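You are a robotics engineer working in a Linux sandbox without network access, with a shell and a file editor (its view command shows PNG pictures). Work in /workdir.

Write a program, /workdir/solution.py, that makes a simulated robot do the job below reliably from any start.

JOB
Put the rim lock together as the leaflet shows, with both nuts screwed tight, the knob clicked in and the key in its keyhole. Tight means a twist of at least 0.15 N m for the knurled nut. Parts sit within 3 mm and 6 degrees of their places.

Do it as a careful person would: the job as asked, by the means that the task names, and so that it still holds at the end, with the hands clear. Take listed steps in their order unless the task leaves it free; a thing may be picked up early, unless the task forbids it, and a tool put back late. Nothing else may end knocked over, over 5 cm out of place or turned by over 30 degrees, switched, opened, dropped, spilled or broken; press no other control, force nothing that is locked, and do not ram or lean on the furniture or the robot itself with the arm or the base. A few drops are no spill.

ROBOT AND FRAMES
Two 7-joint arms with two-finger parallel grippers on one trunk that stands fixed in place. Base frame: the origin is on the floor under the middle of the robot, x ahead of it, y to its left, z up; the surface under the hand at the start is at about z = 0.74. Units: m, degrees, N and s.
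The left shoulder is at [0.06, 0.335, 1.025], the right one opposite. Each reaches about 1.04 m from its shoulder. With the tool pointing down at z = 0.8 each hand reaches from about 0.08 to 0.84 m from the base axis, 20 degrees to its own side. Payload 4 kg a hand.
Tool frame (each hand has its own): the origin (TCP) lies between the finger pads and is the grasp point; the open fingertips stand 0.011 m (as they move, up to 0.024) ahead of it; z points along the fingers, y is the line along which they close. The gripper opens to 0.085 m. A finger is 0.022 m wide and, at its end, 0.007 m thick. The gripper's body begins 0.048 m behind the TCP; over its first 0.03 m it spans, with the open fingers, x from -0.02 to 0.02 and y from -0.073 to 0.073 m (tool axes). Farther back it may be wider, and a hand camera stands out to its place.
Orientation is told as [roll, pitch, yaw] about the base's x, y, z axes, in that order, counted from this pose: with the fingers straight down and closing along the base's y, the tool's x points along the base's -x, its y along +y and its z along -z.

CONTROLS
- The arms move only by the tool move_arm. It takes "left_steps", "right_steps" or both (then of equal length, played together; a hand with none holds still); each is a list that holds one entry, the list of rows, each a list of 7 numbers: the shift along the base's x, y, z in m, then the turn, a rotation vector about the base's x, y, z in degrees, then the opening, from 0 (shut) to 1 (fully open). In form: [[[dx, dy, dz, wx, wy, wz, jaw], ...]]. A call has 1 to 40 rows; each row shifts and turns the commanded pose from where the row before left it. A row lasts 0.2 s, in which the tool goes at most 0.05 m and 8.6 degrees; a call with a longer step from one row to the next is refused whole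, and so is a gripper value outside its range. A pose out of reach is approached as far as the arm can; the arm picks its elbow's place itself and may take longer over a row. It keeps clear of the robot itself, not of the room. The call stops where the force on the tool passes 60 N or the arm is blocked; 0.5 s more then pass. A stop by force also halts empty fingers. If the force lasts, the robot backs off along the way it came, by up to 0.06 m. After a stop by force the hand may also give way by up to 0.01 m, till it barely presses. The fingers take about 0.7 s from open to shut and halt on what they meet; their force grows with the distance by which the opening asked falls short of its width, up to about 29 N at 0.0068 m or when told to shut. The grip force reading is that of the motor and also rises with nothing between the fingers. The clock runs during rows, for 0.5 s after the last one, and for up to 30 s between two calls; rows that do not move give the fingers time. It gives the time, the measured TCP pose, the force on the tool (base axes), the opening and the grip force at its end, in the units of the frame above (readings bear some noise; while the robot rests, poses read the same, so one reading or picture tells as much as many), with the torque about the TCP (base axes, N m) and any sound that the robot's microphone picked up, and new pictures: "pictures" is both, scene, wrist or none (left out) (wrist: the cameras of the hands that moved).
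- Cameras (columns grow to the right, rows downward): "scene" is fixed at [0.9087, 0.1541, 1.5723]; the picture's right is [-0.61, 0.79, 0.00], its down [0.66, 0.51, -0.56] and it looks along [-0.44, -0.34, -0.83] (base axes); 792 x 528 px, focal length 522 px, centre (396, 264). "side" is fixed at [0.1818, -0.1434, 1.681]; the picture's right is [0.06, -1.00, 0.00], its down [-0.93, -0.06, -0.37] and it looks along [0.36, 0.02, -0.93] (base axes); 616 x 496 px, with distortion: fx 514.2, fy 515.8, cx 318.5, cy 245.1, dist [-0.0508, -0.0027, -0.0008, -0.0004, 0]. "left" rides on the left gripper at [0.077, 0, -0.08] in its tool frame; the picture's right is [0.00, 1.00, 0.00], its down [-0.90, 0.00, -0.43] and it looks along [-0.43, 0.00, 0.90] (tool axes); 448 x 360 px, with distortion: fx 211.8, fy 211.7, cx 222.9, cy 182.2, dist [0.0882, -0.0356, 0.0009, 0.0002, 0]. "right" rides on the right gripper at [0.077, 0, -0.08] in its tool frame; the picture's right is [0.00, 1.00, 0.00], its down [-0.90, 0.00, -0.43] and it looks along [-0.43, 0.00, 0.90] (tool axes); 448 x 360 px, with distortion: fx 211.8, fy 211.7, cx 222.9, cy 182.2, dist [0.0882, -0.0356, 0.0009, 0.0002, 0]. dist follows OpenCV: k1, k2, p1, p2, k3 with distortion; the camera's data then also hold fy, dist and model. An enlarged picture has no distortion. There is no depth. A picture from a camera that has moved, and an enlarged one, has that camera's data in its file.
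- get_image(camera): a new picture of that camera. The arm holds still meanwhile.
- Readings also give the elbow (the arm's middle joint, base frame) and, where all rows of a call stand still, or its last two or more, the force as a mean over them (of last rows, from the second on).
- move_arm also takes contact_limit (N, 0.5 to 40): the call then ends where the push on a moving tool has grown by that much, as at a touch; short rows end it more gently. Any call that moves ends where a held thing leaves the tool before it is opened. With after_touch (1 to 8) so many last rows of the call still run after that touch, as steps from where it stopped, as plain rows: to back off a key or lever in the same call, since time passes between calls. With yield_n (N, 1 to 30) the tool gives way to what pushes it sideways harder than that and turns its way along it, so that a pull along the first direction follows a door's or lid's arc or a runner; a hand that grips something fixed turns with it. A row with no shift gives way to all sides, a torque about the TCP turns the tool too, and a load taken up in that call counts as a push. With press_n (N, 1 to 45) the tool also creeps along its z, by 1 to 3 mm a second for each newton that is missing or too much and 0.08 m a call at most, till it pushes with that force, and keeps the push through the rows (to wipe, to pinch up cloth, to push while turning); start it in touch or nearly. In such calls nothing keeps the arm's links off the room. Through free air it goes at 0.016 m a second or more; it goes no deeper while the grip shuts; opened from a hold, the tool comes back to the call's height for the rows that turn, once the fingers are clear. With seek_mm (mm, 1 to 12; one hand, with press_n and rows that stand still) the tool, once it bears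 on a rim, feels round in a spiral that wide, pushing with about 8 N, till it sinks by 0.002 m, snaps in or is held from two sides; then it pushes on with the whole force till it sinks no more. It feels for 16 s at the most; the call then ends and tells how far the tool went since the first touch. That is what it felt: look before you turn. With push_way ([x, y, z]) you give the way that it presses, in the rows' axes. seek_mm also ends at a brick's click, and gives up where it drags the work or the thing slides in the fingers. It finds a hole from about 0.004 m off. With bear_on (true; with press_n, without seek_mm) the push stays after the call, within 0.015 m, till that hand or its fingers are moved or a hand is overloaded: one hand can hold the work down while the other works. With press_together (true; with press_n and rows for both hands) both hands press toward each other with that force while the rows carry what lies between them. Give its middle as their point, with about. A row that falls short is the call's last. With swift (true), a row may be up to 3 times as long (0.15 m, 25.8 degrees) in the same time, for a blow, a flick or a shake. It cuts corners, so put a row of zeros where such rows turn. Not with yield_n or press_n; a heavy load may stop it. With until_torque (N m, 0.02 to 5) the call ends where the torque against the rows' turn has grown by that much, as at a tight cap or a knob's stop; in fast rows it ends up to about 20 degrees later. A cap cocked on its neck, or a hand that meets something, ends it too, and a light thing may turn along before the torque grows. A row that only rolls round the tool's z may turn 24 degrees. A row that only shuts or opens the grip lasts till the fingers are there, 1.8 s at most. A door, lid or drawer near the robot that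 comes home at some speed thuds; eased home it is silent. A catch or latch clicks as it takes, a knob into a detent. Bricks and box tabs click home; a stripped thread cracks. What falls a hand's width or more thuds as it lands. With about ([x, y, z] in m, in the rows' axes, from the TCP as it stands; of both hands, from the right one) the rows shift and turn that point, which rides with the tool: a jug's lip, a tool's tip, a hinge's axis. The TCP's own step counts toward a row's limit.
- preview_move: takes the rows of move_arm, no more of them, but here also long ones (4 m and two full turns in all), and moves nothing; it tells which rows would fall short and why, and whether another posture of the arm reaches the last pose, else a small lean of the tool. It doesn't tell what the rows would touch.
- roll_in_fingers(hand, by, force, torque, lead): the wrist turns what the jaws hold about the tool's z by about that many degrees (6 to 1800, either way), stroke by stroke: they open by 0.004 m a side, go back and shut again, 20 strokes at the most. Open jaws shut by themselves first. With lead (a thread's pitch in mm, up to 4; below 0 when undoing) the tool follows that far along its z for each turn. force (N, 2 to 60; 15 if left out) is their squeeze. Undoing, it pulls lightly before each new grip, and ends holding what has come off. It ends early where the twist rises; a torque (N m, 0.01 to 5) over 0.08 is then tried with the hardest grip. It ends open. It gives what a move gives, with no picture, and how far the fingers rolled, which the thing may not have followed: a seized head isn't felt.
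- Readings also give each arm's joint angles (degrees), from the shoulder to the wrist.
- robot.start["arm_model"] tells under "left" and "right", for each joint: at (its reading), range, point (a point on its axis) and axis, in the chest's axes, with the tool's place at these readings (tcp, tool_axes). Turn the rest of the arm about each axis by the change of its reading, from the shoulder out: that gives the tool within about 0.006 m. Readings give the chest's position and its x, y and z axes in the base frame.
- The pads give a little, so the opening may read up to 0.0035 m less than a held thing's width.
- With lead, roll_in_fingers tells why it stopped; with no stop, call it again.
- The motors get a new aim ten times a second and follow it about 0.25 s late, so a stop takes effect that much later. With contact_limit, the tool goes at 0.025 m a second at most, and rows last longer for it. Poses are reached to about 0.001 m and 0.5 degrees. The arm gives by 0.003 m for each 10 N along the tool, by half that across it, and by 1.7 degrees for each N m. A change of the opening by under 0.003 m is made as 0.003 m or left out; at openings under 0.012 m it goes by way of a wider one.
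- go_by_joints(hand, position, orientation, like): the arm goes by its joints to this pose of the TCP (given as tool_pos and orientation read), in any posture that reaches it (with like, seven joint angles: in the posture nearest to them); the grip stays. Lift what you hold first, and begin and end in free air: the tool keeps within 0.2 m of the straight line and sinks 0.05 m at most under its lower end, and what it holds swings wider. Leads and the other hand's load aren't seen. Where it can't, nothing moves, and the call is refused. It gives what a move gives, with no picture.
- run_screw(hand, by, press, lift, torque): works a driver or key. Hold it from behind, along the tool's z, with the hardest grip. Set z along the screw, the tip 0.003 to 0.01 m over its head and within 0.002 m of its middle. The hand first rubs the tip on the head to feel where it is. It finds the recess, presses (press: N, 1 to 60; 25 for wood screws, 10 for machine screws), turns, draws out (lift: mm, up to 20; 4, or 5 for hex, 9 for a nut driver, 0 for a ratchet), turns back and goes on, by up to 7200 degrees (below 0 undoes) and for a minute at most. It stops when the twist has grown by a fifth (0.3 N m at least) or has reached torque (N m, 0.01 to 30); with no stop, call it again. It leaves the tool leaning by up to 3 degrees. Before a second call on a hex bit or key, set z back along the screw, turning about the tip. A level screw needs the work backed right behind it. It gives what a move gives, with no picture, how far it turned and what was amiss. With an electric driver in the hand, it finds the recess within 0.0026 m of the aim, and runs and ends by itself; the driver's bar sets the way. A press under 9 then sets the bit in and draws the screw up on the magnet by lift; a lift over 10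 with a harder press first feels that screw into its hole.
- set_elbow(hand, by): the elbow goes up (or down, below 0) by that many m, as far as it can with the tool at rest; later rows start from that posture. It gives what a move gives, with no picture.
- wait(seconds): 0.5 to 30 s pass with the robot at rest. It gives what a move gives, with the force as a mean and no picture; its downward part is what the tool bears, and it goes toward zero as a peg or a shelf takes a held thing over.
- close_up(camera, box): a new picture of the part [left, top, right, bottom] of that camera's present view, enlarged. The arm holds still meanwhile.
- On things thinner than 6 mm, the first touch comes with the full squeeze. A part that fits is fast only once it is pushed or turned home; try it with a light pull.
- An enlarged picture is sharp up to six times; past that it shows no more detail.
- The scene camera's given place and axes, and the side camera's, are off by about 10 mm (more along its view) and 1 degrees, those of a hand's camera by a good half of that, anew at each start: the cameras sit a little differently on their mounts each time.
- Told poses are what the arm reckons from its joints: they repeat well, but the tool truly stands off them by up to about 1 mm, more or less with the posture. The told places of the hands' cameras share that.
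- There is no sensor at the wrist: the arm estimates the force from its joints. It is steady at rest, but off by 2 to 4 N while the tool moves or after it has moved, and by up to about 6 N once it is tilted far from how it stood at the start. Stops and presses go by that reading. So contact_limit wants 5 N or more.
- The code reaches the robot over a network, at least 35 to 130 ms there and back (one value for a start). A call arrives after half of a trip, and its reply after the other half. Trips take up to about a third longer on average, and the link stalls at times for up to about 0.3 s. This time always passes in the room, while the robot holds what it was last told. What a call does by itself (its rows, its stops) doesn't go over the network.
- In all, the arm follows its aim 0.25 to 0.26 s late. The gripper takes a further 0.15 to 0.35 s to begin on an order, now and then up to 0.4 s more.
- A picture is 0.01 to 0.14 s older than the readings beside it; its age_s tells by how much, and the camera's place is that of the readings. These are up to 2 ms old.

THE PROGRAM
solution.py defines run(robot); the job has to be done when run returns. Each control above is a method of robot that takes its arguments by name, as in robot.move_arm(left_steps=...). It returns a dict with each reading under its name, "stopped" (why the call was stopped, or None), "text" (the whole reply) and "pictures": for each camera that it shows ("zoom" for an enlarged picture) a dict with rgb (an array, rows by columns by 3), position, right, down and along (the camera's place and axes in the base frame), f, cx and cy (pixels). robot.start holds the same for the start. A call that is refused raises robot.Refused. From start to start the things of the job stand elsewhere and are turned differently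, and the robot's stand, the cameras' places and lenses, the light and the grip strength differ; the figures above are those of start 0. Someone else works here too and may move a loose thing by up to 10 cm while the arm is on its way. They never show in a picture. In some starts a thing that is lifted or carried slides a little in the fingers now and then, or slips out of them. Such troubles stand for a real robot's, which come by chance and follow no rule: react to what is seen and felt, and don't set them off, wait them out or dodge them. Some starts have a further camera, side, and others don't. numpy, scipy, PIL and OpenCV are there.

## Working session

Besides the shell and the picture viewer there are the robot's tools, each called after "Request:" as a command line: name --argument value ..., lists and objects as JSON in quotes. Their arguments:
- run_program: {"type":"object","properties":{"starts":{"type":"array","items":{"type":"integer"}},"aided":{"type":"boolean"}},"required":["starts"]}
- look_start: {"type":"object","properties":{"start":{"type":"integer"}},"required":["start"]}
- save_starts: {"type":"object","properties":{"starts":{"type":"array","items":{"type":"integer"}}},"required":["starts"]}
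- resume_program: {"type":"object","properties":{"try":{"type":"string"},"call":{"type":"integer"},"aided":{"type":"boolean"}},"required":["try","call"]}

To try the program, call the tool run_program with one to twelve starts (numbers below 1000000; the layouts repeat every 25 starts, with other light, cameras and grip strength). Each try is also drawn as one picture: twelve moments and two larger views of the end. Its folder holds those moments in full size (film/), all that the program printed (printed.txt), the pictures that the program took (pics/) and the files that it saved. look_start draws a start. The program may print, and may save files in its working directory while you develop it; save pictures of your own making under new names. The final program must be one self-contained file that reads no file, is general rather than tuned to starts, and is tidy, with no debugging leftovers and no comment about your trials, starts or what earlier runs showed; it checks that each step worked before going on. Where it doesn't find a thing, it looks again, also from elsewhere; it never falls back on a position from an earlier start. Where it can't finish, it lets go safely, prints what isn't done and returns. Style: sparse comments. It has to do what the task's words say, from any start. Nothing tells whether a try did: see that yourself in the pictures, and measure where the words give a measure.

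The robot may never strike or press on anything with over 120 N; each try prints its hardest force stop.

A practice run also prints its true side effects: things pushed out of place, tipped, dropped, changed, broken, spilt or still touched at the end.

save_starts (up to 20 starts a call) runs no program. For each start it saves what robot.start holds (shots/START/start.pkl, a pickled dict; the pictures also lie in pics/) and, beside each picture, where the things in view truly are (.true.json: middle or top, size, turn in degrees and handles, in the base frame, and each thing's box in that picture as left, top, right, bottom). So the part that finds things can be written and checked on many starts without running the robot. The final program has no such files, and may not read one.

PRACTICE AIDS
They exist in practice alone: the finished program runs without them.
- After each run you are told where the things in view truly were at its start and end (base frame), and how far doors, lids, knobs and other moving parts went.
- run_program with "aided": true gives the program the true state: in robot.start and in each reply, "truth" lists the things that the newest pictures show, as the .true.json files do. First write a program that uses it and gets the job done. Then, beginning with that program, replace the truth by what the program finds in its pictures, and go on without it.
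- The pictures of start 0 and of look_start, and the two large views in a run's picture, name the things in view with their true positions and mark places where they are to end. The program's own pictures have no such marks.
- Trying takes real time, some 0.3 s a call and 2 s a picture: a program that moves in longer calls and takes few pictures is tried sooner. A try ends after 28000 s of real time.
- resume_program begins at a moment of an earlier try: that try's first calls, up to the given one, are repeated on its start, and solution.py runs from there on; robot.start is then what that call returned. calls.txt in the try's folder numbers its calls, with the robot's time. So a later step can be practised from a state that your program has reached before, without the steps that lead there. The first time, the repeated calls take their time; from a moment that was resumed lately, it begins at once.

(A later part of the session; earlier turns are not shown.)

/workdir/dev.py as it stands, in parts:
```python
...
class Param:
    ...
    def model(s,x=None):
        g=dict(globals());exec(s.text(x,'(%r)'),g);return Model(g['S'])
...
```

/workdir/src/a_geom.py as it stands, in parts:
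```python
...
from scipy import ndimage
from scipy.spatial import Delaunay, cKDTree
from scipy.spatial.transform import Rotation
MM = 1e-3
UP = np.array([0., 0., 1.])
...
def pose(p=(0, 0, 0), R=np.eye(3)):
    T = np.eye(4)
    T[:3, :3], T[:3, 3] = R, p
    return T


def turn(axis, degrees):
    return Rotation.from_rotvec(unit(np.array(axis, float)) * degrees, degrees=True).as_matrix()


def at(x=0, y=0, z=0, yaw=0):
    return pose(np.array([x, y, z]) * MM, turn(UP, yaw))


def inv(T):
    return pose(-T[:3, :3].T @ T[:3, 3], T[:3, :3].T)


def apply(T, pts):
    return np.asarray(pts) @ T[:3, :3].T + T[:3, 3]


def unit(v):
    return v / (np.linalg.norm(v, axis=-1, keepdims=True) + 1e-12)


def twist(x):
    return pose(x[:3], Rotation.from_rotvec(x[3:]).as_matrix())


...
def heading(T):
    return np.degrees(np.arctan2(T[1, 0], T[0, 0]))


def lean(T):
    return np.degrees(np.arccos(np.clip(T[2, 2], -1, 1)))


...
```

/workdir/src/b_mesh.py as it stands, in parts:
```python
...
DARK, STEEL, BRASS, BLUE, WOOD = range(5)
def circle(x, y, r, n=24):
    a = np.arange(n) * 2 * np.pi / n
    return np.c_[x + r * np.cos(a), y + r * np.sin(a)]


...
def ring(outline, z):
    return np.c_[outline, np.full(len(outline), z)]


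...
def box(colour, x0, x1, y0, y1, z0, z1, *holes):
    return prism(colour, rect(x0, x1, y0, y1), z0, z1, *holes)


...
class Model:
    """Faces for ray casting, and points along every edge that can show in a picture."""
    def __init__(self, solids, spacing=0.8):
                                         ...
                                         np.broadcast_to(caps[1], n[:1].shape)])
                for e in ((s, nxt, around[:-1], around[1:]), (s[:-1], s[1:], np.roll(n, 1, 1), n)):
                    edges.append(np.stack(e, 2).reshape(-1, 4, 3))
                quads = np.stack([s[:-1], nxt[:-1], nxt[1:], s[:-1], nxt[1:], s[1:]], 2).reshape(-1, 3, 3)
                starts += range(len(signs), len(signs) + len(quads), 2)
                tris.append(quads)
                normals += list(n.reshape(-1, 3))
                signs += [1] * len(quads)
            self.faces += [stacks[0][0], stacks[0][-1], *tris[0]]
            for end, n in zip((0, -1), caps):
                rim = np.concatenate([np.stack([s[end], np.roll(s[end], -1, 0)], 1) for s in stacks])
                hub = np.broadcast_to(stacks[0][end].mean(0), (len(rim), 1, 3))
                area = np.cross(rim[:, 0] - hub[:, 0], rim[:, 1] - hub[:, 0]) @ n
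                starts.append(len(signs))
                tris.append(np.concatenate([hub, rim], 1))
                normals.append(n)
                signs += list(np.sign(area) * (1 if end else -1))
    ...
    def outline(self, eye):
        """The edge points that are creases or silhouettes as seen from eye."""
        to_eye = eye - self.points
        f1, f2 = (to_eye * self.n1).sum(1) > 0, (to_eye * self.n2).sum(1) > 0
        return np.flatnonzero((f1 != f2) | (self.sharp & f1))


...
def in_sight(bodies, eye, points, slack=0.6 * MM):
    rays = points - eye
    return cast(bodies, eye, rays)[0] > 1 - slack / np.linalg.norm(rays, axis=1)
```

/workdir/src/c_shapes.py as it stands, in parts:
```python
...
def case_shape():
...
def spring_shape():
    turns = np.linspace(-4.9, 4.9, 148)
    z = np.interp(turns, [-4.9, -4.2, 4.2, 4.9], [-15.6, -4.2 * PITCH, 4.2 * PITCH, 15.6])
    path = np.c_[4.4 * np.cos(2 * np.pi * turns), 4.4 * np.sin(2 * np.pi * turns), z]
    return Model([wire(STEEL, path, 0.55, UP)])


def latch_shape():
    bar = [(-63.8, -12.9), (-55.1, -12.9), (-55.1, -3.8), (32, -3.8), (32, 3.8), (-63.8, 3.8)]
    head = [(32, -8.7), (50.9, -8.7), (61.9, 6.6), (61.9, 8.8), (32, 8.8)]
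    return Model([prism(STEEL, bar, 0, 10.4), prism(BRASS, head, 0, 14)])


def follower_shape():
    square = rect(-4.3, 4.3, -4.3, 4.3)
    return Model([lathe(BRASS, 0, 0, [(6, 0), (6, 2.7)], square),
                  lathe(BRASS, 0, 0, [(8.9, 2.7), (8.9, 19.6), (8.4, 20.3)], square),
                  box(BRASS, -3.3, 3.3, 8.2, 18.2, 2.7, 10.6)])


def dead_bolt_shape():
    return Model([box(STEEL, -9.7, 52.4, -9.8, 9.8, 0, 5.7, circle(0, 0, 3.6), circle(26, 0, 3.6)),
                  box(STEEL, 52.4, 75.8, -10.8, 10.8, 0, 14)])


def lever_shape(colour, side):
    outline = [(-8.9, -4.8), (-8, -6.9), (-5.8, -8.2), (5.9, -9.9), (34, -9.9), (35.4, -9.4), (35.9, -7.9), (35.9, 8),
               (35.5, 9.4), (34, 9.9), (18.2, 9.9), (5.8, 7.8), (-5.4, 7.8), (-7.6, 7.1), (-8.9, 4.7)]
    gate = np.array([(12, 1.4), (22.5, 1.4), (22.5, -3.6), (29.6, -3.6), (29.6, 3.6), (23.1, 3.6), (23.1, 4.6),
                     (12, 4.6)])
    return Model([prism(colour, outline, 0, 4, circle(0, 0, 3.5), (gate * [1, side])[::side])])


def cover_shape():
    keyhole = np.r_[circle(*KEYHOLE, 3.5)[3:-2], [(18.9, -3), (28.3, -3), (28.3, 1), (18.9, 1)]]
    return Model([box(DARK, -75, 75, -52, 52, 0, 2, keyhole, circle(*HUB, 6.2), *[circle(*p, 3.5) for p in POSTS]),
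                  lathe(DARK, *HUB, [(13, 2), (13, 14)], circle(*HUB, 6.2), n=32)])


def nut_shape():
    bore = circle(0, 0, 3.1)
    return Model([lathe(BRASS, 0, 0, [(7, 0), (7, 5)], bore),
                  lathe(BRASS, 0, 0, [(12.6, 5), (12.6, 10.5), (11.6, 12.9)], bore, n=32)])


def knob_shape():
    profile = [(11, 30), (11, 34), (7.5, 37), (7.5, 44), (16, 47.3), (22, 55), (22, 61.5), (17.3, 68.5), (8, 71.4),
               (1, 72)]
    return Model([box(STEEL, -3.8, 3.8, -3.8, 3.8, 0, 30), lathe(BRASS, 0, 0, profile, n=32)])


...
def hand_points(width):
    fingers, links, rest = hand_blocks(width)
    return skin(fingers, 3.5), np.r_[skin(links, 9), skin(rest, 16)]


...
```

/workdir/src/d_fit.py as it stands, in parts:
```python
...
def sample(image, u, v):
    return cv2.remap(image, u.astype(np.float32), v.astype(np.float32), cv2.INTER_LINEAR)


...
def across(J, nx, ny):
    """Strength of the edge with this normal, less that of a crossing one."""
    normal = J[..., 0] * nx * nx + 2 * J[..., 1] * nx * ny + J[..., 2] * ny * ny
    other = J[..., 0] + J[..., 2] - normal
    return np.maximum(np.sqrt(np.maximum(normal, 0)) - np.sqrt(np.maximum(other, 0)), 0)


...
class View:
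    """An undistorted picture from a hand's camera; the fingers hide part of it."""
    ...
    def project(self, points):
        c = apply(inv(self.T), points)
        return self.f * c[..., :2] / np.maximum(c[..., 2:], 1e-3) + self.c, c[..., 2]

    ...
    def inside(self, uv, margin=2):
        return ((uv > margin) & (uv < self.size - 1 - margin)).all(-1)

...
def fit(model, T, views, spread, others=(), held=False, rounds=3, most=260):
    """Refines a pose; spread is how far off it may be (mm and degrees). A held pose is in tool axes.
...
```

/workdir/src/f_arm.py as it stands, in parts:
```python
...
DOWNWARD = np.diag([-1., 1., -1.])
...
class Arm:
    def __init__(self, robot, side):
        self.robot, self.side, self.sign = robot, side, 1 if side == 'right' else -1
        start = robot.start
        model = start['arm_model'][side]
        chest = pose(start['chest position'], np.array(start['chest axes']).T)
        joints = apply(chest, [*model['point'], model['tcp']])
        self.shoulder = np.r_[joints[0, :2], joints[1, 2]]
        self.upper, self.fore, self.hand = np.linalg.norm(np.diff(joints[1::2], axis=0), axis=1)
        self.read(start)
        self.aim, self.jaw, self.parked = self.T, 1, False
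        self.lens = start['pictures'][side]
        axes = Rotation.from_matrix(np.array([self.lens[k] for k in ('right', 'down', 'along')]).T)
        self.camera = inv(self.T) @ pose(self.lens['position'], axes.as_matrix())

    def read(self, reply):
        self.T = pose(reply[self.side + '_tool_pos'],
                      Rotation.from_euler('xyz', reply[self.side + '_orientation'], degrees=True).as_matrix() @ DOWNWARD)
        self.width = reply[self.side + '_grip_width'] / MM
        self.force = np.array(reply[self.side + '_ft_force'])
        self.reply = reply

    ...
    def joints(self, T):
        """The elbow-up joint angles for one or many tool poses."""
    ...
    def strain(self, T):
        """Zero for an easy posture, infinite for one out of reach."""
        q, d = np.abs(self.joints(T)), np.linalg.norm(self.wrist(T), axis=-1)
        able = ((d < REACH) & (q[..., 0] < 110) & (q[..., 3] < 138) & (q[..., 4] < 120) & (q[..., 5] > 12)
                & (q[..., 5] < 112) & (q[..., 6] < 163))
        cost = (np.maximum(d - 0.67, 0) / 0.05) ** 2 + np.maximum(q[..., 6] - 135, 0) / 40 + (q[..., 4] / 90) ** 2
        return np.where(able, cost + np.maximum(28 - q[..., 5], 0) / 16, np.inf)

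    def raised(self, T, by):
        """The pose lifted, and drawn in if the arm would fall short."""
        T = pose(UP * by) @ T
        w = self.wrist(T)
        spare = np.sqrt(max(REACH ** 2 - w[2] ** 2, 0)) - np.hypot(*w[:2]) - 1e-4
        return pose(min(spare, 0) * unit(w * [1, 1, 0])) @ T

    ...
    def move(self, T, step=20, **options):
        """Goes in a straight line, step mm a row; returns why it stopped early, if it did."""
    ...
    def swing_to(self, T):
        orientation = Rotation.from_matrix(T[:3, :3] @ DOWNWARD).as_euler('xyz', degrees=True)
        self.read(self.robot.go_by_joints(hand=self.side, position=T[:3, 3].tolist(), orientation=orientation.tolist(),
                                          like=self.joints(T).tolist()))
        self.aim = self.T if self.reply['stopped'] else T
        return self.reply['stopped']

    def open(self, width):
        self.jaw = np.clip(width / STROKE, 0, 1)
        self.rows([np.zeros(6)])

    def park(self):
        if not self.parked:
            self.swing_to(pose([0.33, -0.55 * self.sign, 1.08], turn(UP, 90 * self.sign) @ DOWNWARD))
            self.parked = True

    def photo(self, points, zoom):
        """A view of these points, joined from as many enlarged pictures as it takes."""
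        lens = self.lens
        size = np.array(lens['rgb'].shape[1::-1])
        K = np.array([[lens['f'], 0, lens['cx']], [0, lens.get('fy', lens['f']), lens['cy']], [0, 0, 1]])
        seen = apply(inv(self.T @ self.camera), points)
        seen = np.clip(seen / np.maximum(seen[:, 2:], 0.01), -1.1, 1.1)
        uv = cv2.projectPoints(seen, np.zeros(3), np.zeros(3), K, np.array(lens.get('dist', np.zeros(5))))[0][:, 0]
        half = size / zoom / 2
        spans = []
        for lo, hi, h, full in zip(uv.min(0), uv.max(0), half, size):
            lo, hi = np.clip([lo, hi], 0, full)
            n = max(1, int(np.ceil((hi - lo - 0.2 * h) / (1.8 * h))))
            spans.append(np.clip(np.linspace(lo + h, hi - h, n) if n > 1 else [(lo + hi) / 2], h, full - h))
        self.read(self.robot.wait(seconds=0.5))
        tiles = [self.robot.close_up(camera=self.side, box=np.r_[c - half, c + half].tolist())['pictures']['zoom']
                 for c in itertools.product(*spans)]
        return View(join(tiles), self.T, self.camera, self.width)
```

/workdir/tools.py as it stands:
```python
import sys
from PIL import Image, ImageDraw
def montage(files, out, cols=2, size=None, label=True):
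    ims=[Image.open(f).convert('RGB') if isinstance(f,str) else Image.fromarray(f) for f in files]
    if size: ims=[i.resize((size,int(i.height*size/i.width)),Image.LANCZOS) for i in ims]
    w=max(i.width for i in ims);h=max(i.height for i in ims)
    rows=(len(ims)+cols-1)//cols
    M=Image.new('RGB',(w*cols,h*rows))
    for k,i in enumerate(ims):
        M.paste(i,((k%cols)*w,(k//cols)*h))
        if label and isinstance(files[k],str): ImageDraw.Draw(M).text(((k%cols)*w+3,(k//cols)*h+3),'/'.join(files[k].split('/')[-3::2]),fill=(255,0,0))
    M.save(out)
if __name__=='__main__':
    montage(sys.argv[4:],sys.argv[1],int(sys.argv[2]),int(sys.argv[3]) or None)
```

View /workdir/tmp/m.png

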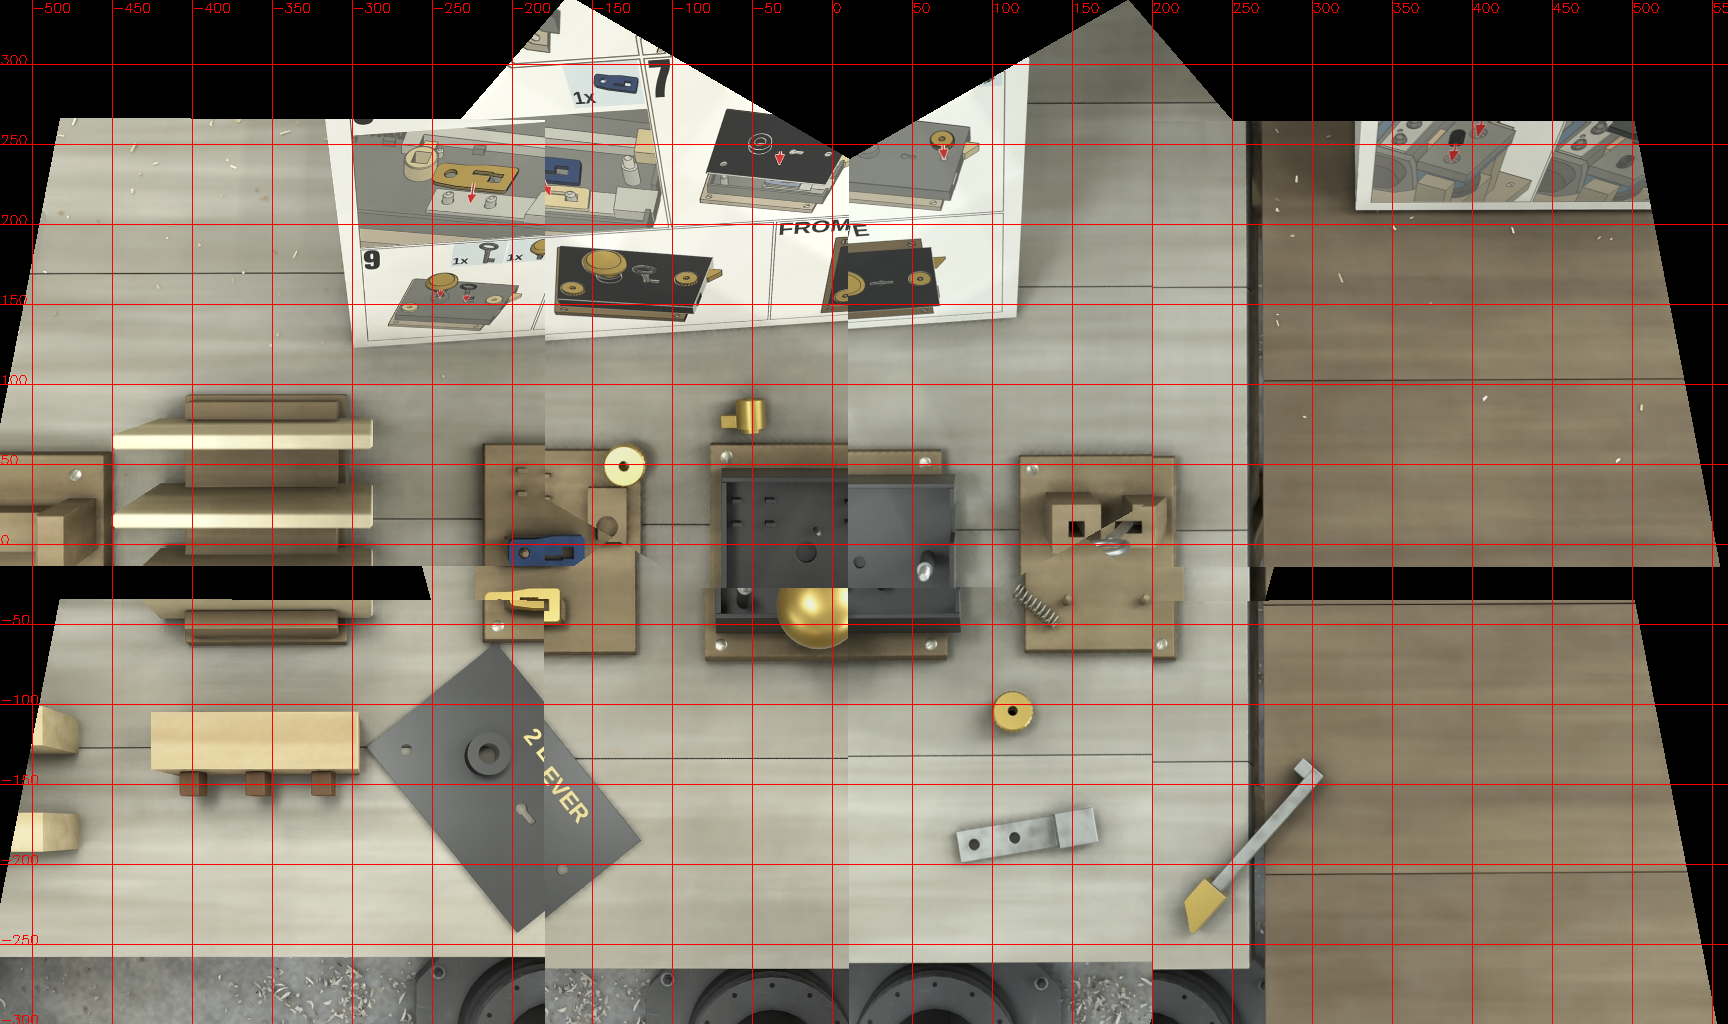

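```bash
cd /workdir; cat > src/e_find.py <<'E'
# Finding things: outlines as seen from above are slid over the edges of several views.

BINS, LEVEL = 8, 4 * MM


def bin_of(direction):
    return np.arctan2(direction[:, 1], direction[:, 0]) / np.pi * BINS % BINS


@functools.lru_cache(16)
def edges_of(view):
    """Rays through the edge pixels, the bench-plane direction of each edge, and its weight."""
    xx, xy, yy = view.J.transpose(2, 0, 1)
    normal = 0.5 * np.arctan2(2 * xy, xx - yy)
    nx, ny = np.cos(normal), np.sin(normal)
    strength = across(view.J, nx, ny)
    u, v = np.meshgrid(*map(np.arange, view.size))
    ridge = (strength >= sample(strength, u + nx, v + ny)) & (strength > sample(strength, u - nx, v - ny))
    ridge &= strength > 2 * view.grain
    uv = np.c_[u[ridge], v[ridge]]
    rays, beside = (r / -r[:, 2:] for r in (view.rays(uv), view.rays(uv + np.c_[-ny[ridge], nx[ridge]])))
    return rays, beside - rays, 1 / (1 + (4 * view.grain / strength[ridge]) ** 2)


@functools.cache
def template(model, rest, count):
    R = np.reshape(rest, (3, 3))
    eye = model.centre + 2 * R[2]
    k = model.outline(eye)
    k = k[np.abs(model.tangent[k] @ R[2]) < 0.9][:3 * count]
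    k = k[in_sight([(model, np.eye(4))], eye, model.points[k])][:count]
    return (model.points[k] - model.centre) @ R.T, model.tangent[k] @ R.T


class Chart:
    def __init__(self, views, lo, hi, cell):
        self.views, self.lo, self.cell = views, np.array(lo[:2]), cell
        self.shape = tuple(np.ceil((np.array(hi[:2]) - self.lo) / cell).astype(int))
        self.pad = int(0.24 / cell)
        self.levels = {}

    def level(self, n):
        """Per edge direction, how much more evidence each cell holds than its surroundings."""
        if n not in self.levels:
            total, cover = np.zeros((BINS, *self.shape), np.float32), np.zeros(self.shape, np.float32)
            grid = np.dstack([self.lo + np.moveaxis(np.indices(self.shape), 0, -1) * self.cell,
                              np.full(self.shape, n * LEVEL)])
            for view in self.views:
                rays, direction, weight = edges_of(view)
                cells = np.rint((view.eye[:2] + rays[:, :2] * (view.eye[2] - n * LEVEL) - self.lo) / self.cell)
                ok = ((cells >= 0) & (cells < self.shape)).all(1)
                (i, j), b, weight = cells[ok].astype(int).T, bin_of(direction[ok]), weight[ok]
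                field = np.zeros_like(total)
                for near in (np.floor(b), np.floor(b) + 1):
                    np.maximum.at(field, (near.astype(int) % BINS, i, j), weight * np.minimum(2 - 2 * abs(b - near), 1))
                field = np.array([np.maximum(f, 0.6 * cv2.dilate(f, np.ones((3, 3)))) for f in field])
                total += field - cv2.blur(field.mean(0), (11, 11))
                cover += view.inside(view.project(grid)[0])
            field = (100 * total / np.maximum(cover, 1)).astype(np.int16)
            self.levels[n] = np.pad(field, ((0, 0), (self.pad,) * 2, (self.pad,) * 2))
        return self.levels[n]

    def matches(self, model, R, floors, most, yaws=None, count=110):
        """The best places for a model that rests turned by R on a floor at one of these heights."""
        points, tangents = template(model, tuple(R.ravel()), count)
        if yaws is None:
            yaws = np.linspace(0, 360, int(np.clip(3 * model.radius / self.cell, 24, 120)), endpoint=False)
        depth = -((model.points - model.centre) @ R[2]).min()
        best, which = np.full(self.shape, -30000, np.int16), np.zeros(self.shape, int)
        options = list(itertools.product(floors, yaws))
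        for index, (floor, yaw) in enumerate(options):
            spun = turn(UP, yaw)
            cells = np.rint((points @ spun.T)[:, :2] / self.cell).astype(int) + self.pad
            bins = np.rint(bin_of(tangents @ spun.T)).astype(int) % BINS
            score = np.zeros(self.shape, np.int16)
            for (i, j), b, n in zip(cells, bins, np.rint((floor + depth + points[:, 2]) / LEVEL)):
                score += self.level(n)[b, i:i + self.shape[0], j:j + self.shape[1]]
            which[score > best] = index
            best = np.maximum(best, score)
        peaks = np.argwhere(best == ndimage.maximum_filter(best, max(3, int(0.012 / self.cell))))
        found = []
        for cell in peaks[np.argsort(-best[tuple(peaks.T)])[:most]]:
            floor, yaw = options[which[tuple(cell)]]
            T = pose([*self.lo + cell * self.cell, floor + depth], turn(UP, yaw) @ R) @ pose(-model.centre)
            found.append((best[tuple(cell)] / 100 / len(points), T))
        return found


E
cat > tmp/t.py <<'E'
from dev import *
import time
S=pickle.load(open('runs/009_start5/survey.pkl','rb'))
V=[View(*s[1:]) for s in S]
print([round(v.grain,3) for v in V])
ch=Chart(V,(.28,-.36),(.76,.36),2*MM)
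I=np.eye(3)
for name,m,R in (('case',case_shape(),I),('latch',latch_shape(),I),('dead',dead_bolt_shape(),I),('nut',nut_shape(),I),('cover',cover_shape(),I),('spring',spring_shape(),turn([0,1,0],90)),('foll',follower_shape(),turn([0,1,0],90)),('knob',knob_shape(),I),('lever',lever_shape(BRASS,1),I)):
    t=time.time();F=ch.matches(m,R,[.74,.748,.756],4);print(name,round(time.time()-t,1))
    for s,T in F:print('   %.2f'%s,apply(T,m.centre),round(heading(T)))
L=ch.level(187.)[:,ch.pad:-ch.pad,ch.pad:-ch.pad]
montage([np.clip(L.max(0)*3,0,255).astype('u1')[::-1,::-1]],'tmp/m.png',1,1400)
E
./py tmp/t.py
```

```text
[0.03, 0.03, 0.03, 0.03, 0.03, 0.03, 0.03, np.float32(0.032)]
case 2.9
   0.44 [0.552 0.01  0.763] -90
   0.38 [0.554 0.002 0.763] 90
   0.32 [0.552 0.174 0.771] -3
   0.31 [0.56  0.184 0.763] 180
latch 0.6
   0.60 [ 0.368 -0.252  0.747] 139
   0.44 [ 0.508 -0.252  0.747] -173
   0.44 [ 0.45  -0.254  0.755] 176
   0.42 [ 0.538 -0.252  0.747] 7
dead 0.4
   0.43 [ 0.374 -0.112  0.747] -82
   0.34 [ 0.37  -0.086  0.755] -82
   0.33 [0.566 0.276 0.755] 93
   0.32 [ 0.614 -0.012  0.763] -87
nut 0.1
   0.51 [ 0.448 -0.102  0.754] -60
   0.49 [0.422 0.23  0.762] 180
   0.38 [ 0.37  -0.08   0.754] -60
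   0.37 [0.612 0.136 0.754] 90
cover 0.5
   0.54 [0.404 0.214 0.747] -141
   0.37 [0.548 0.008 0.763] -90
   0.28 [0.538 0.006 0.747] 90
   0.27 [ 0.586 -0.314  0.763] 3
spring 0.1
   0.46 [0.5   0.336 0.745] 0
   0.45 [0.422 0.228 0.761] -173
   0.43 [0.504 0.352 0.745] 0
   0.41 [ 0.432 -0.096  0.753] 173
foll 0.1
   0.47 [0.748 0.302 0.757] 0
   0.45 [0.748 0.292 0.765] 180
   0.41 [0.64  0.322 0.765] 180
   0.41 [0.63  0.312 0.765] 0
knob 0.7
   0.53 [0.494 0.028 0.784] 7
   0.27 [ 0.508 -0.204  0.784] -33
   0.26 [ 0.34  -0.246  0.784] 85
   0.25 [0.492 0.176 0.776] -118
lever 0.1
   0.47 [0.644 0.34  0.742] -93
   0.47 [ 0.496 -0.258  0.742] 0
   0.44 [0.498 0.334 0.75 ] 93
   0.44 [0.514 0.2   0.75 ] -93
```

View /workdir/tmp/m.png

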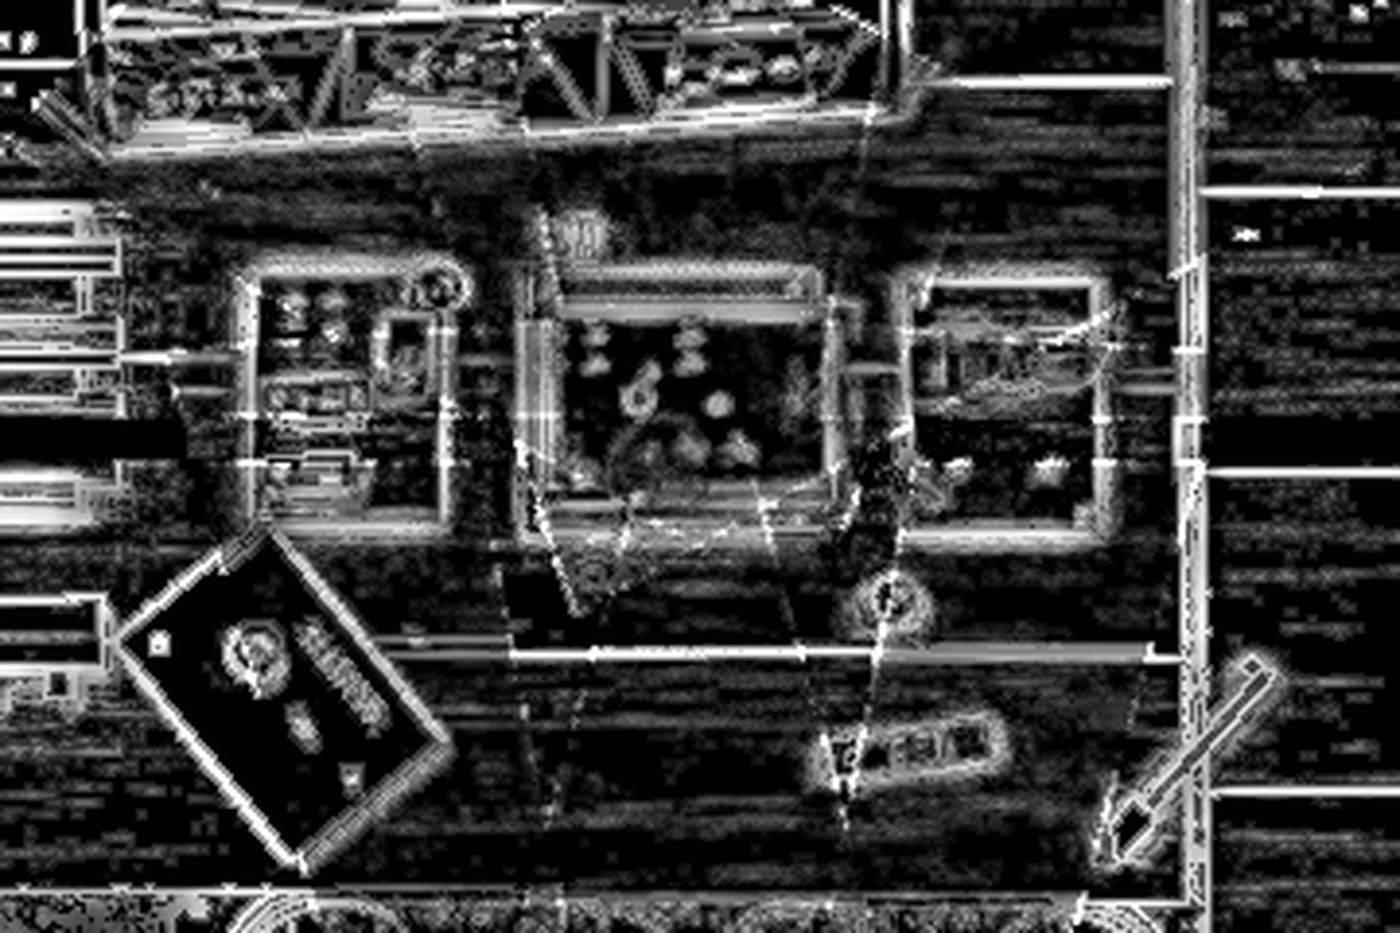

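```bash
cd /workdir; python3 - <<'E'
s=open('src/b_mesh.py').read()
s=s.replace("self.faces += [stacks[0][0], stacks[0][-1], *tris[0]]","self.faces += [stacks[0][[0, -1]], tris[0]]")
open('src/b_mesh.py','w').write(s)
s=open('src/e_find.py').read()
s=s.replace("    ridge &= strength > 2 * view.grain\n","    ridge &= (strength > 2 * view.grain) & view.inside(np.dstack([u, v]), 3)\n")
open('src/e_find.py','w').write(s)
s=open('src/f_arm.py').read()
i=s.index('    def park(');j=s.index('    def photo(')
s=s[:i]+'''    def vantages(self, target, distances, tilts):
        """Reachable poses from which the camera sees target clear of the fingers, with their costs and sight lines."""
        grid = np.array(list(itertools.product(distances, tilts, range(0, 360, 30), range(0, 360, 20), (5, 15))))
        distance, tilt, azimuth, yaw, aside = grid[(grid[:, 1] > 0) | (grid[:, 2] == 0)].T
        sight = Rotation.from_euler('ZYZ', np.c_[azimuth, tilt, yaw], degrees=True).as_matrix() @ DOWNWARD
        T = np.tile(np.eye(4), (len(sight), 1, 1))
        T[:, :3, :3] = sight @ Rotation.from_euler('y', aside[:, None], degrees=True).as_matrix()
        T[:, :3, 3] = target - distance[:, None] * sight[:, :, 2] - T[:, :3, :3] @ self.camera[:3, 3]
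        cost = self.strain(T) + np.abs(self.joints(T) - self.joints(self.T)).max(1) / 150
        ok = np.isfinite(cost)
        return T[ok], cost[ok], sight[ok, :, 2]

'''+s[j:]
s=s.replace("        self.aim, self.jaw, self.parked = self.T, 1, False\n","""        self.aim, self.jaw = self.T, 1
        self.home = pose([0.33, -0.55 * self.sign, 1.08], turn(UP, 90 * self.sign) @ DOWNWARD)
""")
open('src/f_arm.py','w').write(s)
E
cat > src/g_terrain.py <<'E'
# Keeping the hands off things.

class Terrain:
    """The height of everything on the bench, on a 1 mm grid: as it is, and widened by each margin."""
    ORIGIN, SHAPE, MARGINS = np.array([0, -0.9]), (1300, 1800), (0, 2, 5, 9)

    def __init__(self, bodies, bench):
        top = np.full(self.SHAPE, bench, np.float32)
        faces = []
        for model, T in bodies:
            for f in model.faces:
                f = apply(T, f)
                faces += zip(f[..., 2].max(1), np.rint((f[..., :2] - self.ORIGIN)[..., ::-1] / MM).astype(np.int32))
        for z, outline in sorted(faces, key=lambda f: f[0]):
            cv2.fillPoly(top, [outline], z)
        self.tops = [cv2.dilate(top, np.ones((2 * m + 1,) * 2)) for m in self.MARGINS]

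    def gaps(self, points, margin=-1):
        i, j = np.clip(np.rint((points[:, :2] - self.ORIGIN) / MM), 0, np.array(self.SHAPE) - 1).astype(int).T
        return points[:, 2] - self.tops[margin][i, j]

    def airy(self, T, points, gap=10 * MM):
        return self.gaps(apply(T, points)).min() > gap

    def crowding(self, T, width):
        """Zero for a hand with room around its fingers, infinite for one that touches something."""
        fingers, body = hand_points(round(width))
        if self.gaps(apply(T, body), 2).min() > 3 * MM:
            fingers = apply(T, fingers)
            for margin, cost in ((3, 0), (2, 0.2), (1, 0.7), (0, 2)):
                if self.gaps(fingers, margin).min() > 0.3 * MM:
                    return cost + 0.7 * (not self.airy(T, body))
        return np.inf


E
cat > src/h_bench.py <<'E'
class Trouble(Exception):
    pass


class Bench:
    """What is known of the bench, and the arms that look at it."""

    def __init__(self, robot):
        self.robot = robot
        self.arms = [Arm(robot, 'left'), Arm(robot, 'right')]
        self.case, self.case_shape = None, case_shape()
        self.terrain = Terrain([], 0.93)

    def park(self, arm):
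        if np.linalg.norm(arm.T[:3, 3] - arm.home[:3, 3]) > 0.02:
            self.swing(arm, arm.home)

    def travel(self, arm, T, load=np.zeros((0, 3))):
        self.park(self.arms[arm is self.arms[0]])
        return self.swing(arm, T, load)

    def swing(self, arm, T, load=np.zeros((0, 3))):
        """Up, across and down, no higher than it takes to clear everything."""
        points = np.concatenate([*hand_points(round(arm.width)), load])[::3]
        for level in np.arange(min(arm.aim[2, 3], T[2, 3]), 1.15, 0.012):
            a, b = (arm.raised(X, level - X[2, 3]) if level > X[2, 3] else X for X in (arm.aim, T))
            qa, qb = arm.joints(a), arm.joints(b)
            path = np.linspace(qa, qb, int(np.abs((qb - qa) * [4, 4, 0, 3, 2, 2, 1]).max() / 6) + 2)
            if all(self.terrain.airy(arm.tool(q), points, 14 * MM) for q in path):
                break
        stopped = a is not arm.aim and arm.move(a)
        return stopped or arm.swing_to(b) or (b is not T and arm.move(T))

    def go_to_see(self, arm, poses, costs):
        points = np.concatenate(hand_points(round(arm.width)))
        for k in np.argsort(costs):
            if np.isfinite(costs[k]) and self.terrain.airy(poses[k], points, 15 * MM):
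                self.travel(arm, poses[k])
                return True
        return False

    def overlook(self, target, height, half, zoom):
        """A view from above of the square around target, by the arm that gets it most easily."""
        options = []
        for arm in self.arms:
            poses, costs, lines = arm.vantages(target, [height], (0, 10, 20, 30, 40))
            costs += np.degrees(np.arccos(np.minimum(-lines[:, 2], 1))) / 10
            options.append((costs.min(initial=np.inf), arm, poses, costs))
        for _, arm, poses, costs in sorted(options, key=lambda o: o[0]):
            if self.go_to_see(arm, poses, costs):
                return arm.photo(target + ring(circle(0, 0, half), 0), zoom)
        return None

    def find_case(self):
        for x, y in (0.62, -0.04), (0.6, 0.2), (0.6, -0.28), (0.42, 0.1), (0.42, -0.15), (0.78, 0):
            target = np.array([x, y, 0.74])
            view = self.overlook(target, 0.42, 0.22, 2.5)
            if view:
                chart = Chart([view], target - 0.25, target + 0.25, 2 * MM)
                fits = [fit(self.case_shape, T @ at(yaw=yaw), [view], (3, 3, 5, 1, 1, 1.5))
                        for _, T in chart.matches(self.case_shape, np.eye(3), [0.74], 4, count=220) for yaw in (0, 180)]
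                T, score = max(fits, key=lambda f: f[1])
                print('case',np.round([f[1] for f in fits],2),T[:3,3],heading(T))  # dev
                if score > 0.5:
                    return T
        raise Trouble('the lock case was not found')

    def calibrate(self, arm, doubt):
        """Finds where the camera truly sits on the hand, from the case as seen in unlike postures."""
        model = self.case_shape
        corners = np.array(list(itertools.product(*zip(model.lo, model.hi))))
        seen, turns = [], []

        def misfit(x):
            errors = [x[:3] / (6 * MM), x[3:6] / 0.012, x[6:8] / doubt, (x[8] + self.case[2, 3] - 0.74) / MM,
                      (self.case @ twist(x[6:]))[2, :2] / 0.002]
            for tool, points in seen:
                error = apply(inv(tool @ arm.camera @ twist(x[:6])) @ self.case @ twist(x[6:]), corners) - points
                error -= 0.6 * unit(points) * (error * unit(points)).sum(1, keepdims=True)
                errors.append(error.ravel() / (0.6 * MM))
            return np.hstack(errors)

        for distance in (0.3, 0.22) * 4:
            poses, costs, _ = arm.vantages(apply(self.case, model.centre), [distance], (0, 15, 30, 42))
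            if turns:
                costs -= np.min([(R.inv() * Rotation.from_matrix(poses[:, :3, :3])).magnitude()
                                 + 2 * np.linalg.norm(poses[:, :3, 2] - R.as_matrix()[:, 2], axis=1)
                                 for R in turns], 0) * 2
            if not self.go_to_see(arm, poses, costs):
                continue
            turns.append(Rotation.from_matrix(arm.T[:3, :3]))
            view = arm.photo(apply(self.case, corners), 3)
            near = self.case[:3, 3] + np.array([[-0.12], [0.12]])
            matches = Chart([view], *near, MM).matches(model, np.eye(3), self.case[2, 3] + np.arange(-8, 9, 4) * MM, 1,
                                                       heading(self.case) + np.arange(-2, 3), 220)
            T, score = fit(model, matches[0][1], [view], (1.5, 1.5, 3, 0.8, 0.8, 0.7), rounds=4, most=500)
            print(' cal',arm.side,round(score,2),T[:3,3]*1e3,round(heading(T),2),round(lean(T),2),arm.joints(arm.T).round(),round(lean(arm.T)))  # dev
            DUMP(('cal',arm.side),view,arm)  # dev
            if score > 0.45:
                seen.append((view.tool, apply(inv(view.T) @ T, corners)))
            if len(seen) == 5:
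                best = least_squares(misfit, np.zeros(12), loss='soft_l1', x_scale=1e-3)
                print(' mount',best.x*np.tile(np.repeat([1e3,57.3],3),2),best.fun[11:].reshape(5,-1).std(1))  # dev
                arm.camera, self.case = arm.camera @ twist(best.x[:6]), self.case @ twist(best.x[6:])
                return
        raise Trouble('the lock case could not be seen well enough')


E
sed -i 's/^from scipy.spatial import Delaunay, cKDTree/from scipy.optimize import least_squares/' src/a_geom.py
cat > devhook.py <<'E'
import pickle as _pk
np.set_printoptions(precision=3,suppress=True,linewidth=200)
_N=[0]
def DUMP(tag,view,arm=None,**extra):
    _N[0]+=1
    _pk.dump(dict(tag=tag,png=cv2.imencode('.png',view.rgb)[1],f=view.f,c=view.c,tool=view.tool,camera=inv(view.tool)@view.T,width=view.width,**extra),open('v%03d.pkl'%_N[0],'wb'))
    return _N[0]
E
sed -i 's/        self.f, self.c = picture\[.f.\], np.array(\[picture\[.cx.\], picture\[.cy.\]\])/&\n        self.width = width  # dev/' src/d_fit.py
cat >> dev.py <<'E'

def load(f):
    d=pickle.load(open(f,'rb'));v=View(dict(rgb=cv2.imdecode(d['png'],1),f=d['f'],cx=d['c'][0],cy=d['c'][1]),d['tool'],d['camera'],d['width']);v.d=d;v.tag=d['tag'];return v
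def loadrun(r,kind=None):
    F=sorted(glob.glob(f'/workdir/runs/{r}*/v*.pkl'))
    return [load(f) for f in F if kind is None or pickle.load(open(f,'rb'))['tag'][0]==kind]
def mosaic(V,C,box,z=0,s=1.6,grid=50):
    u0,u1,v0,v1=box
    U,W=np.meshgrid(np.arange(u0,u1,1/s),np.arange(v1,v0,-1/s))
    P=apply(C,np.dstack([U,W,0*U+z])*MM);best=np.full(U.shape,9.);im=np.zeros(U.shape+(3,),'u1')
    for v in V:
        uv,_=v.project(P);d=np.where(v.inside(uv),np.linalg.norm((P-v.eye)[...,:2],axis=-1),9)
        im[d<best]=sample(v.rgb,uv[...,0],uv[...,1])[d<best];best=np.minimum(best,d)
    if grid:
      for u in range(int(np.ceil(u0/grid))*grid,u1,grid):cv2.line(im,(int((u-u0)*s),0),(int((u-u0)*s),9999),(255,0,0));cv2.putText(im,str(u),(int((u-u0)*s),12),0,.45,(255,0,0))
      for v in range(int(np.ceil(v0/grid))*grid,v1,grid):cv2.line(im,(0,int((v1-v)*s)),(9999,int((v1-v)*s)),(255,0,0));cv2.putText(im,str(v),(0,int((v1-v)*s)),0,.45,(255,0,0))
    return im
E
cat > tmp/main.py <<'E'
def run(robot):
    b=Bench(robot)
    for a in b.arms:a.swing_to(a.home)
    b.case=b.find_case()
    stairs=Model([box(WOOD,-500,500,-400,100,0,85)]+[box(WOOD,-500,700,100+z*.5,600,0,z+25) for z in range(0,300,25)],spacing=50)
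    b.terrain=Terrain([(stairs,b.case)],.74)
    for a,doubt in zip(sorted(b.arms,key=lambda a:np.linalg.norm(a.shoulder-b.case[:3,3])),(.01,.001)):b.calibrate(a,doubt)
    print(b.case,a.reply['clock'])
    for u,v in ((-190,-150),(-190,60),(0,60),(0,-150),(190,-150),(190,60),(0,220)):
        view=b.overlook(apply(b.case,np.array([u,v,0])*MM),.37,.17,4)
        if view:DUMP(('survey',),view,case=b.case);print(u,v,apply(inv(b.case),view.eye),view.size)
    print(robot.wait(seconds=.5)['clock'])
E
./build devhook.py tmp/main.py
```

```text
892 solution.py
```

Request:
run_program --starts '[8]'

```text
start 8: the program ran to its end; ended at 160 s after 130 calls; force stops 0; side effects: none; picture: runs/010_start8/film.png
truly, at the start (base frame, m): latch bolt middle [0.568, -0.367, 0.747], turned -179.0 degrees; latch spring middle [0.583, -0.06, 0.745], turned 70.0 degrees; follower middle [0.529, -0.055, 0.75], turned -13.0 degrees; dead bolt middle [0.585, -0.131, 0.747], turned -151.0 degrees; brass lever middle [0.669, 0.051, 0.759], turned -90.0 degrees; blued lever middle [0.707, 0.051, 0.759], turned -90.0 degrees; lock cover middle [0.545, 0.065, 0.747], turned -47.0 degrees; door key middle [0.733, -0.333, 0.784], turned -90.0 degrees; knurled nut middle [0.598, -0.307, 0.746], turned 148.0 degrees; knurled nut middle [0.808, -0.236, 0.746], turned -28.0 degrees; door knob middle [0.844, 0.003, 0.755], turned -29.0 degrees; oak peg middle [0.57, 0.183, 0.767], turned -90.0 degrees; oak peg middle [0.57, 0.221, 0.767], turned -90.0 degrees; oak peg middle [0.57, 0.259, 0.767], turned -90.0 degrees; door board middle [0.662, 0.22, 0.781], turned -90.0 degrees; door board middle [0.702, 0.22, 0.781], turned -90.0 degrees
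truly, at the end (base frame, m): latch bolt middle [0.568, -0.367, 0.747], turned -179.0 degrees; latch spring middle [0.583, -0.06, 0.745], turned 70.0 degrees; follower middle [0.529, -0.055, 0.75], turned -13.0 degrees; dead bolt middle [0.585, -0.131, 0.747], turned -151.0 degrees; brass lever middle [0.669, 0.051, 0.759], turned -90.0 degrees; blued lever middle [0.707, 0.051, 0.759], turned -90.0 degrees; lock cover middle [0.545, 0.065, 0.747], turned -47.0 degrees; door key middle [0.733, -0.333, 0.784], turned -90.0 degrees; knurled nut middle [0.598, -0.307, 0.746], turned 148.0 degrees; knurled nut middle [0.808, -0.236, 0.746], turned -28.0 degrees; door knob middle [0.844, 0.003, 0.755], turned -29.0 degrees; lock leaflet middle [1.013, -0.133, 0.873], turned -91.0 degrees; door stile middle [0.527, 0.54, 0.76], turned -90.0 degrees; door stile middle [0.587, 0.54, 0.76], turned -90.0 degrees; door board middle [0.782, 0.22, 0.781], turned -90.0 degrees; door board middle [0.742, 0.22, 0.781], turned -90.0 degrees
case [0.69 0.49 0.49 0.69 0.26 0.21 0.3  0.24] [ 0.717 -0.143  0.739] -89.86368623006904
 cal right 0.73 [ 715.39  -145.94   739.487] -89.86 0.48 [16. 41.  0. 59. -0. 74.  4.] 175
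 cal right 0.7 [ 699.188 -134.692  740.174] -89.78 0.37 [  -5.   50.    0.   70.  -45.   55. -129.] 142
 cal right 0.71 [ 698.221 -142.872  737.178] -89.92 0.3 [  42.   57.    0.   46.   35.   84. -162.] 145
 cal right 0.69 [ 712.581 -132.58   740.571] -89.78 0.25 [32. 38.  0. 95. 57. 38. 35.] 142
 cal right 0.69 [ 715.911 -138.059  740.928] -89.95 0.18 [-21.  65.   0.  54. -53.  85. 106.] 124
 mount [ -7.885   4.062   1.264  -0.243   0.052  -0.171  -2.485 -10.417   0.885  -0.353  -0.21    0.16 ] [0.37  0.159 0.292 0.214 0.514]
 cal left 0.67 [ 703.278 -140.981  736.384] -90.14 0.45 [ 27.  50.   0.  48. -14.  71.   6.] 162
 cal left 0.6 [ 712.077 -139.204  739.268] -90.19 0.12 [ 50.  57.   0.  51.  37.  53. 132.] 143
 cal left 0.69 [ 706.213 -140.469  734.744] -89.93 0.23 [  3.  71.   0.  39. -57.  81. 124.] 124
 cal left 0.6 [ 709.396 -138.132  736.731] -89.95 0.06 [ 27.  55.   0.  54. -19.  51. 136.] 154
 cal left 0.62 [ 707.538 -140.451  734.498] -90.02 0.07 [ 68.  71.   0.  40.  57.  81. -93.] 124
 mount [-2.559 -1.243 -4.138  0.112  0.159 -0.044 -0.161 -0.164  0.04   0.042  0.088 -0.296] [0.287 0.155 0.048 0.378 0.229]
[[-0.     1.    -0.     0.707]
 [-1.    -0.     0.001 -0.14 ]
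 [ 0.001  0.     1.     0.74 ]
 [ 0.     0.     0.     1.   ]] 124.5
-190 -150 [-0.19 -0.15  0.37] [810 817]
-190 60 [-0.189  0.06   0.37 ] [810 818]
0 60 [0.   0.06 0.37] [809 823]
0 -150 [ 0.   -0.15  0.37] [872 768]
190 -150 [ 0.19 -0.15  0.37] [811 819]
190 60 [0.191 0.06  0.37 ] [813 822]
0 220 [0.    0.156 0.364] [809 804]
160.2
```

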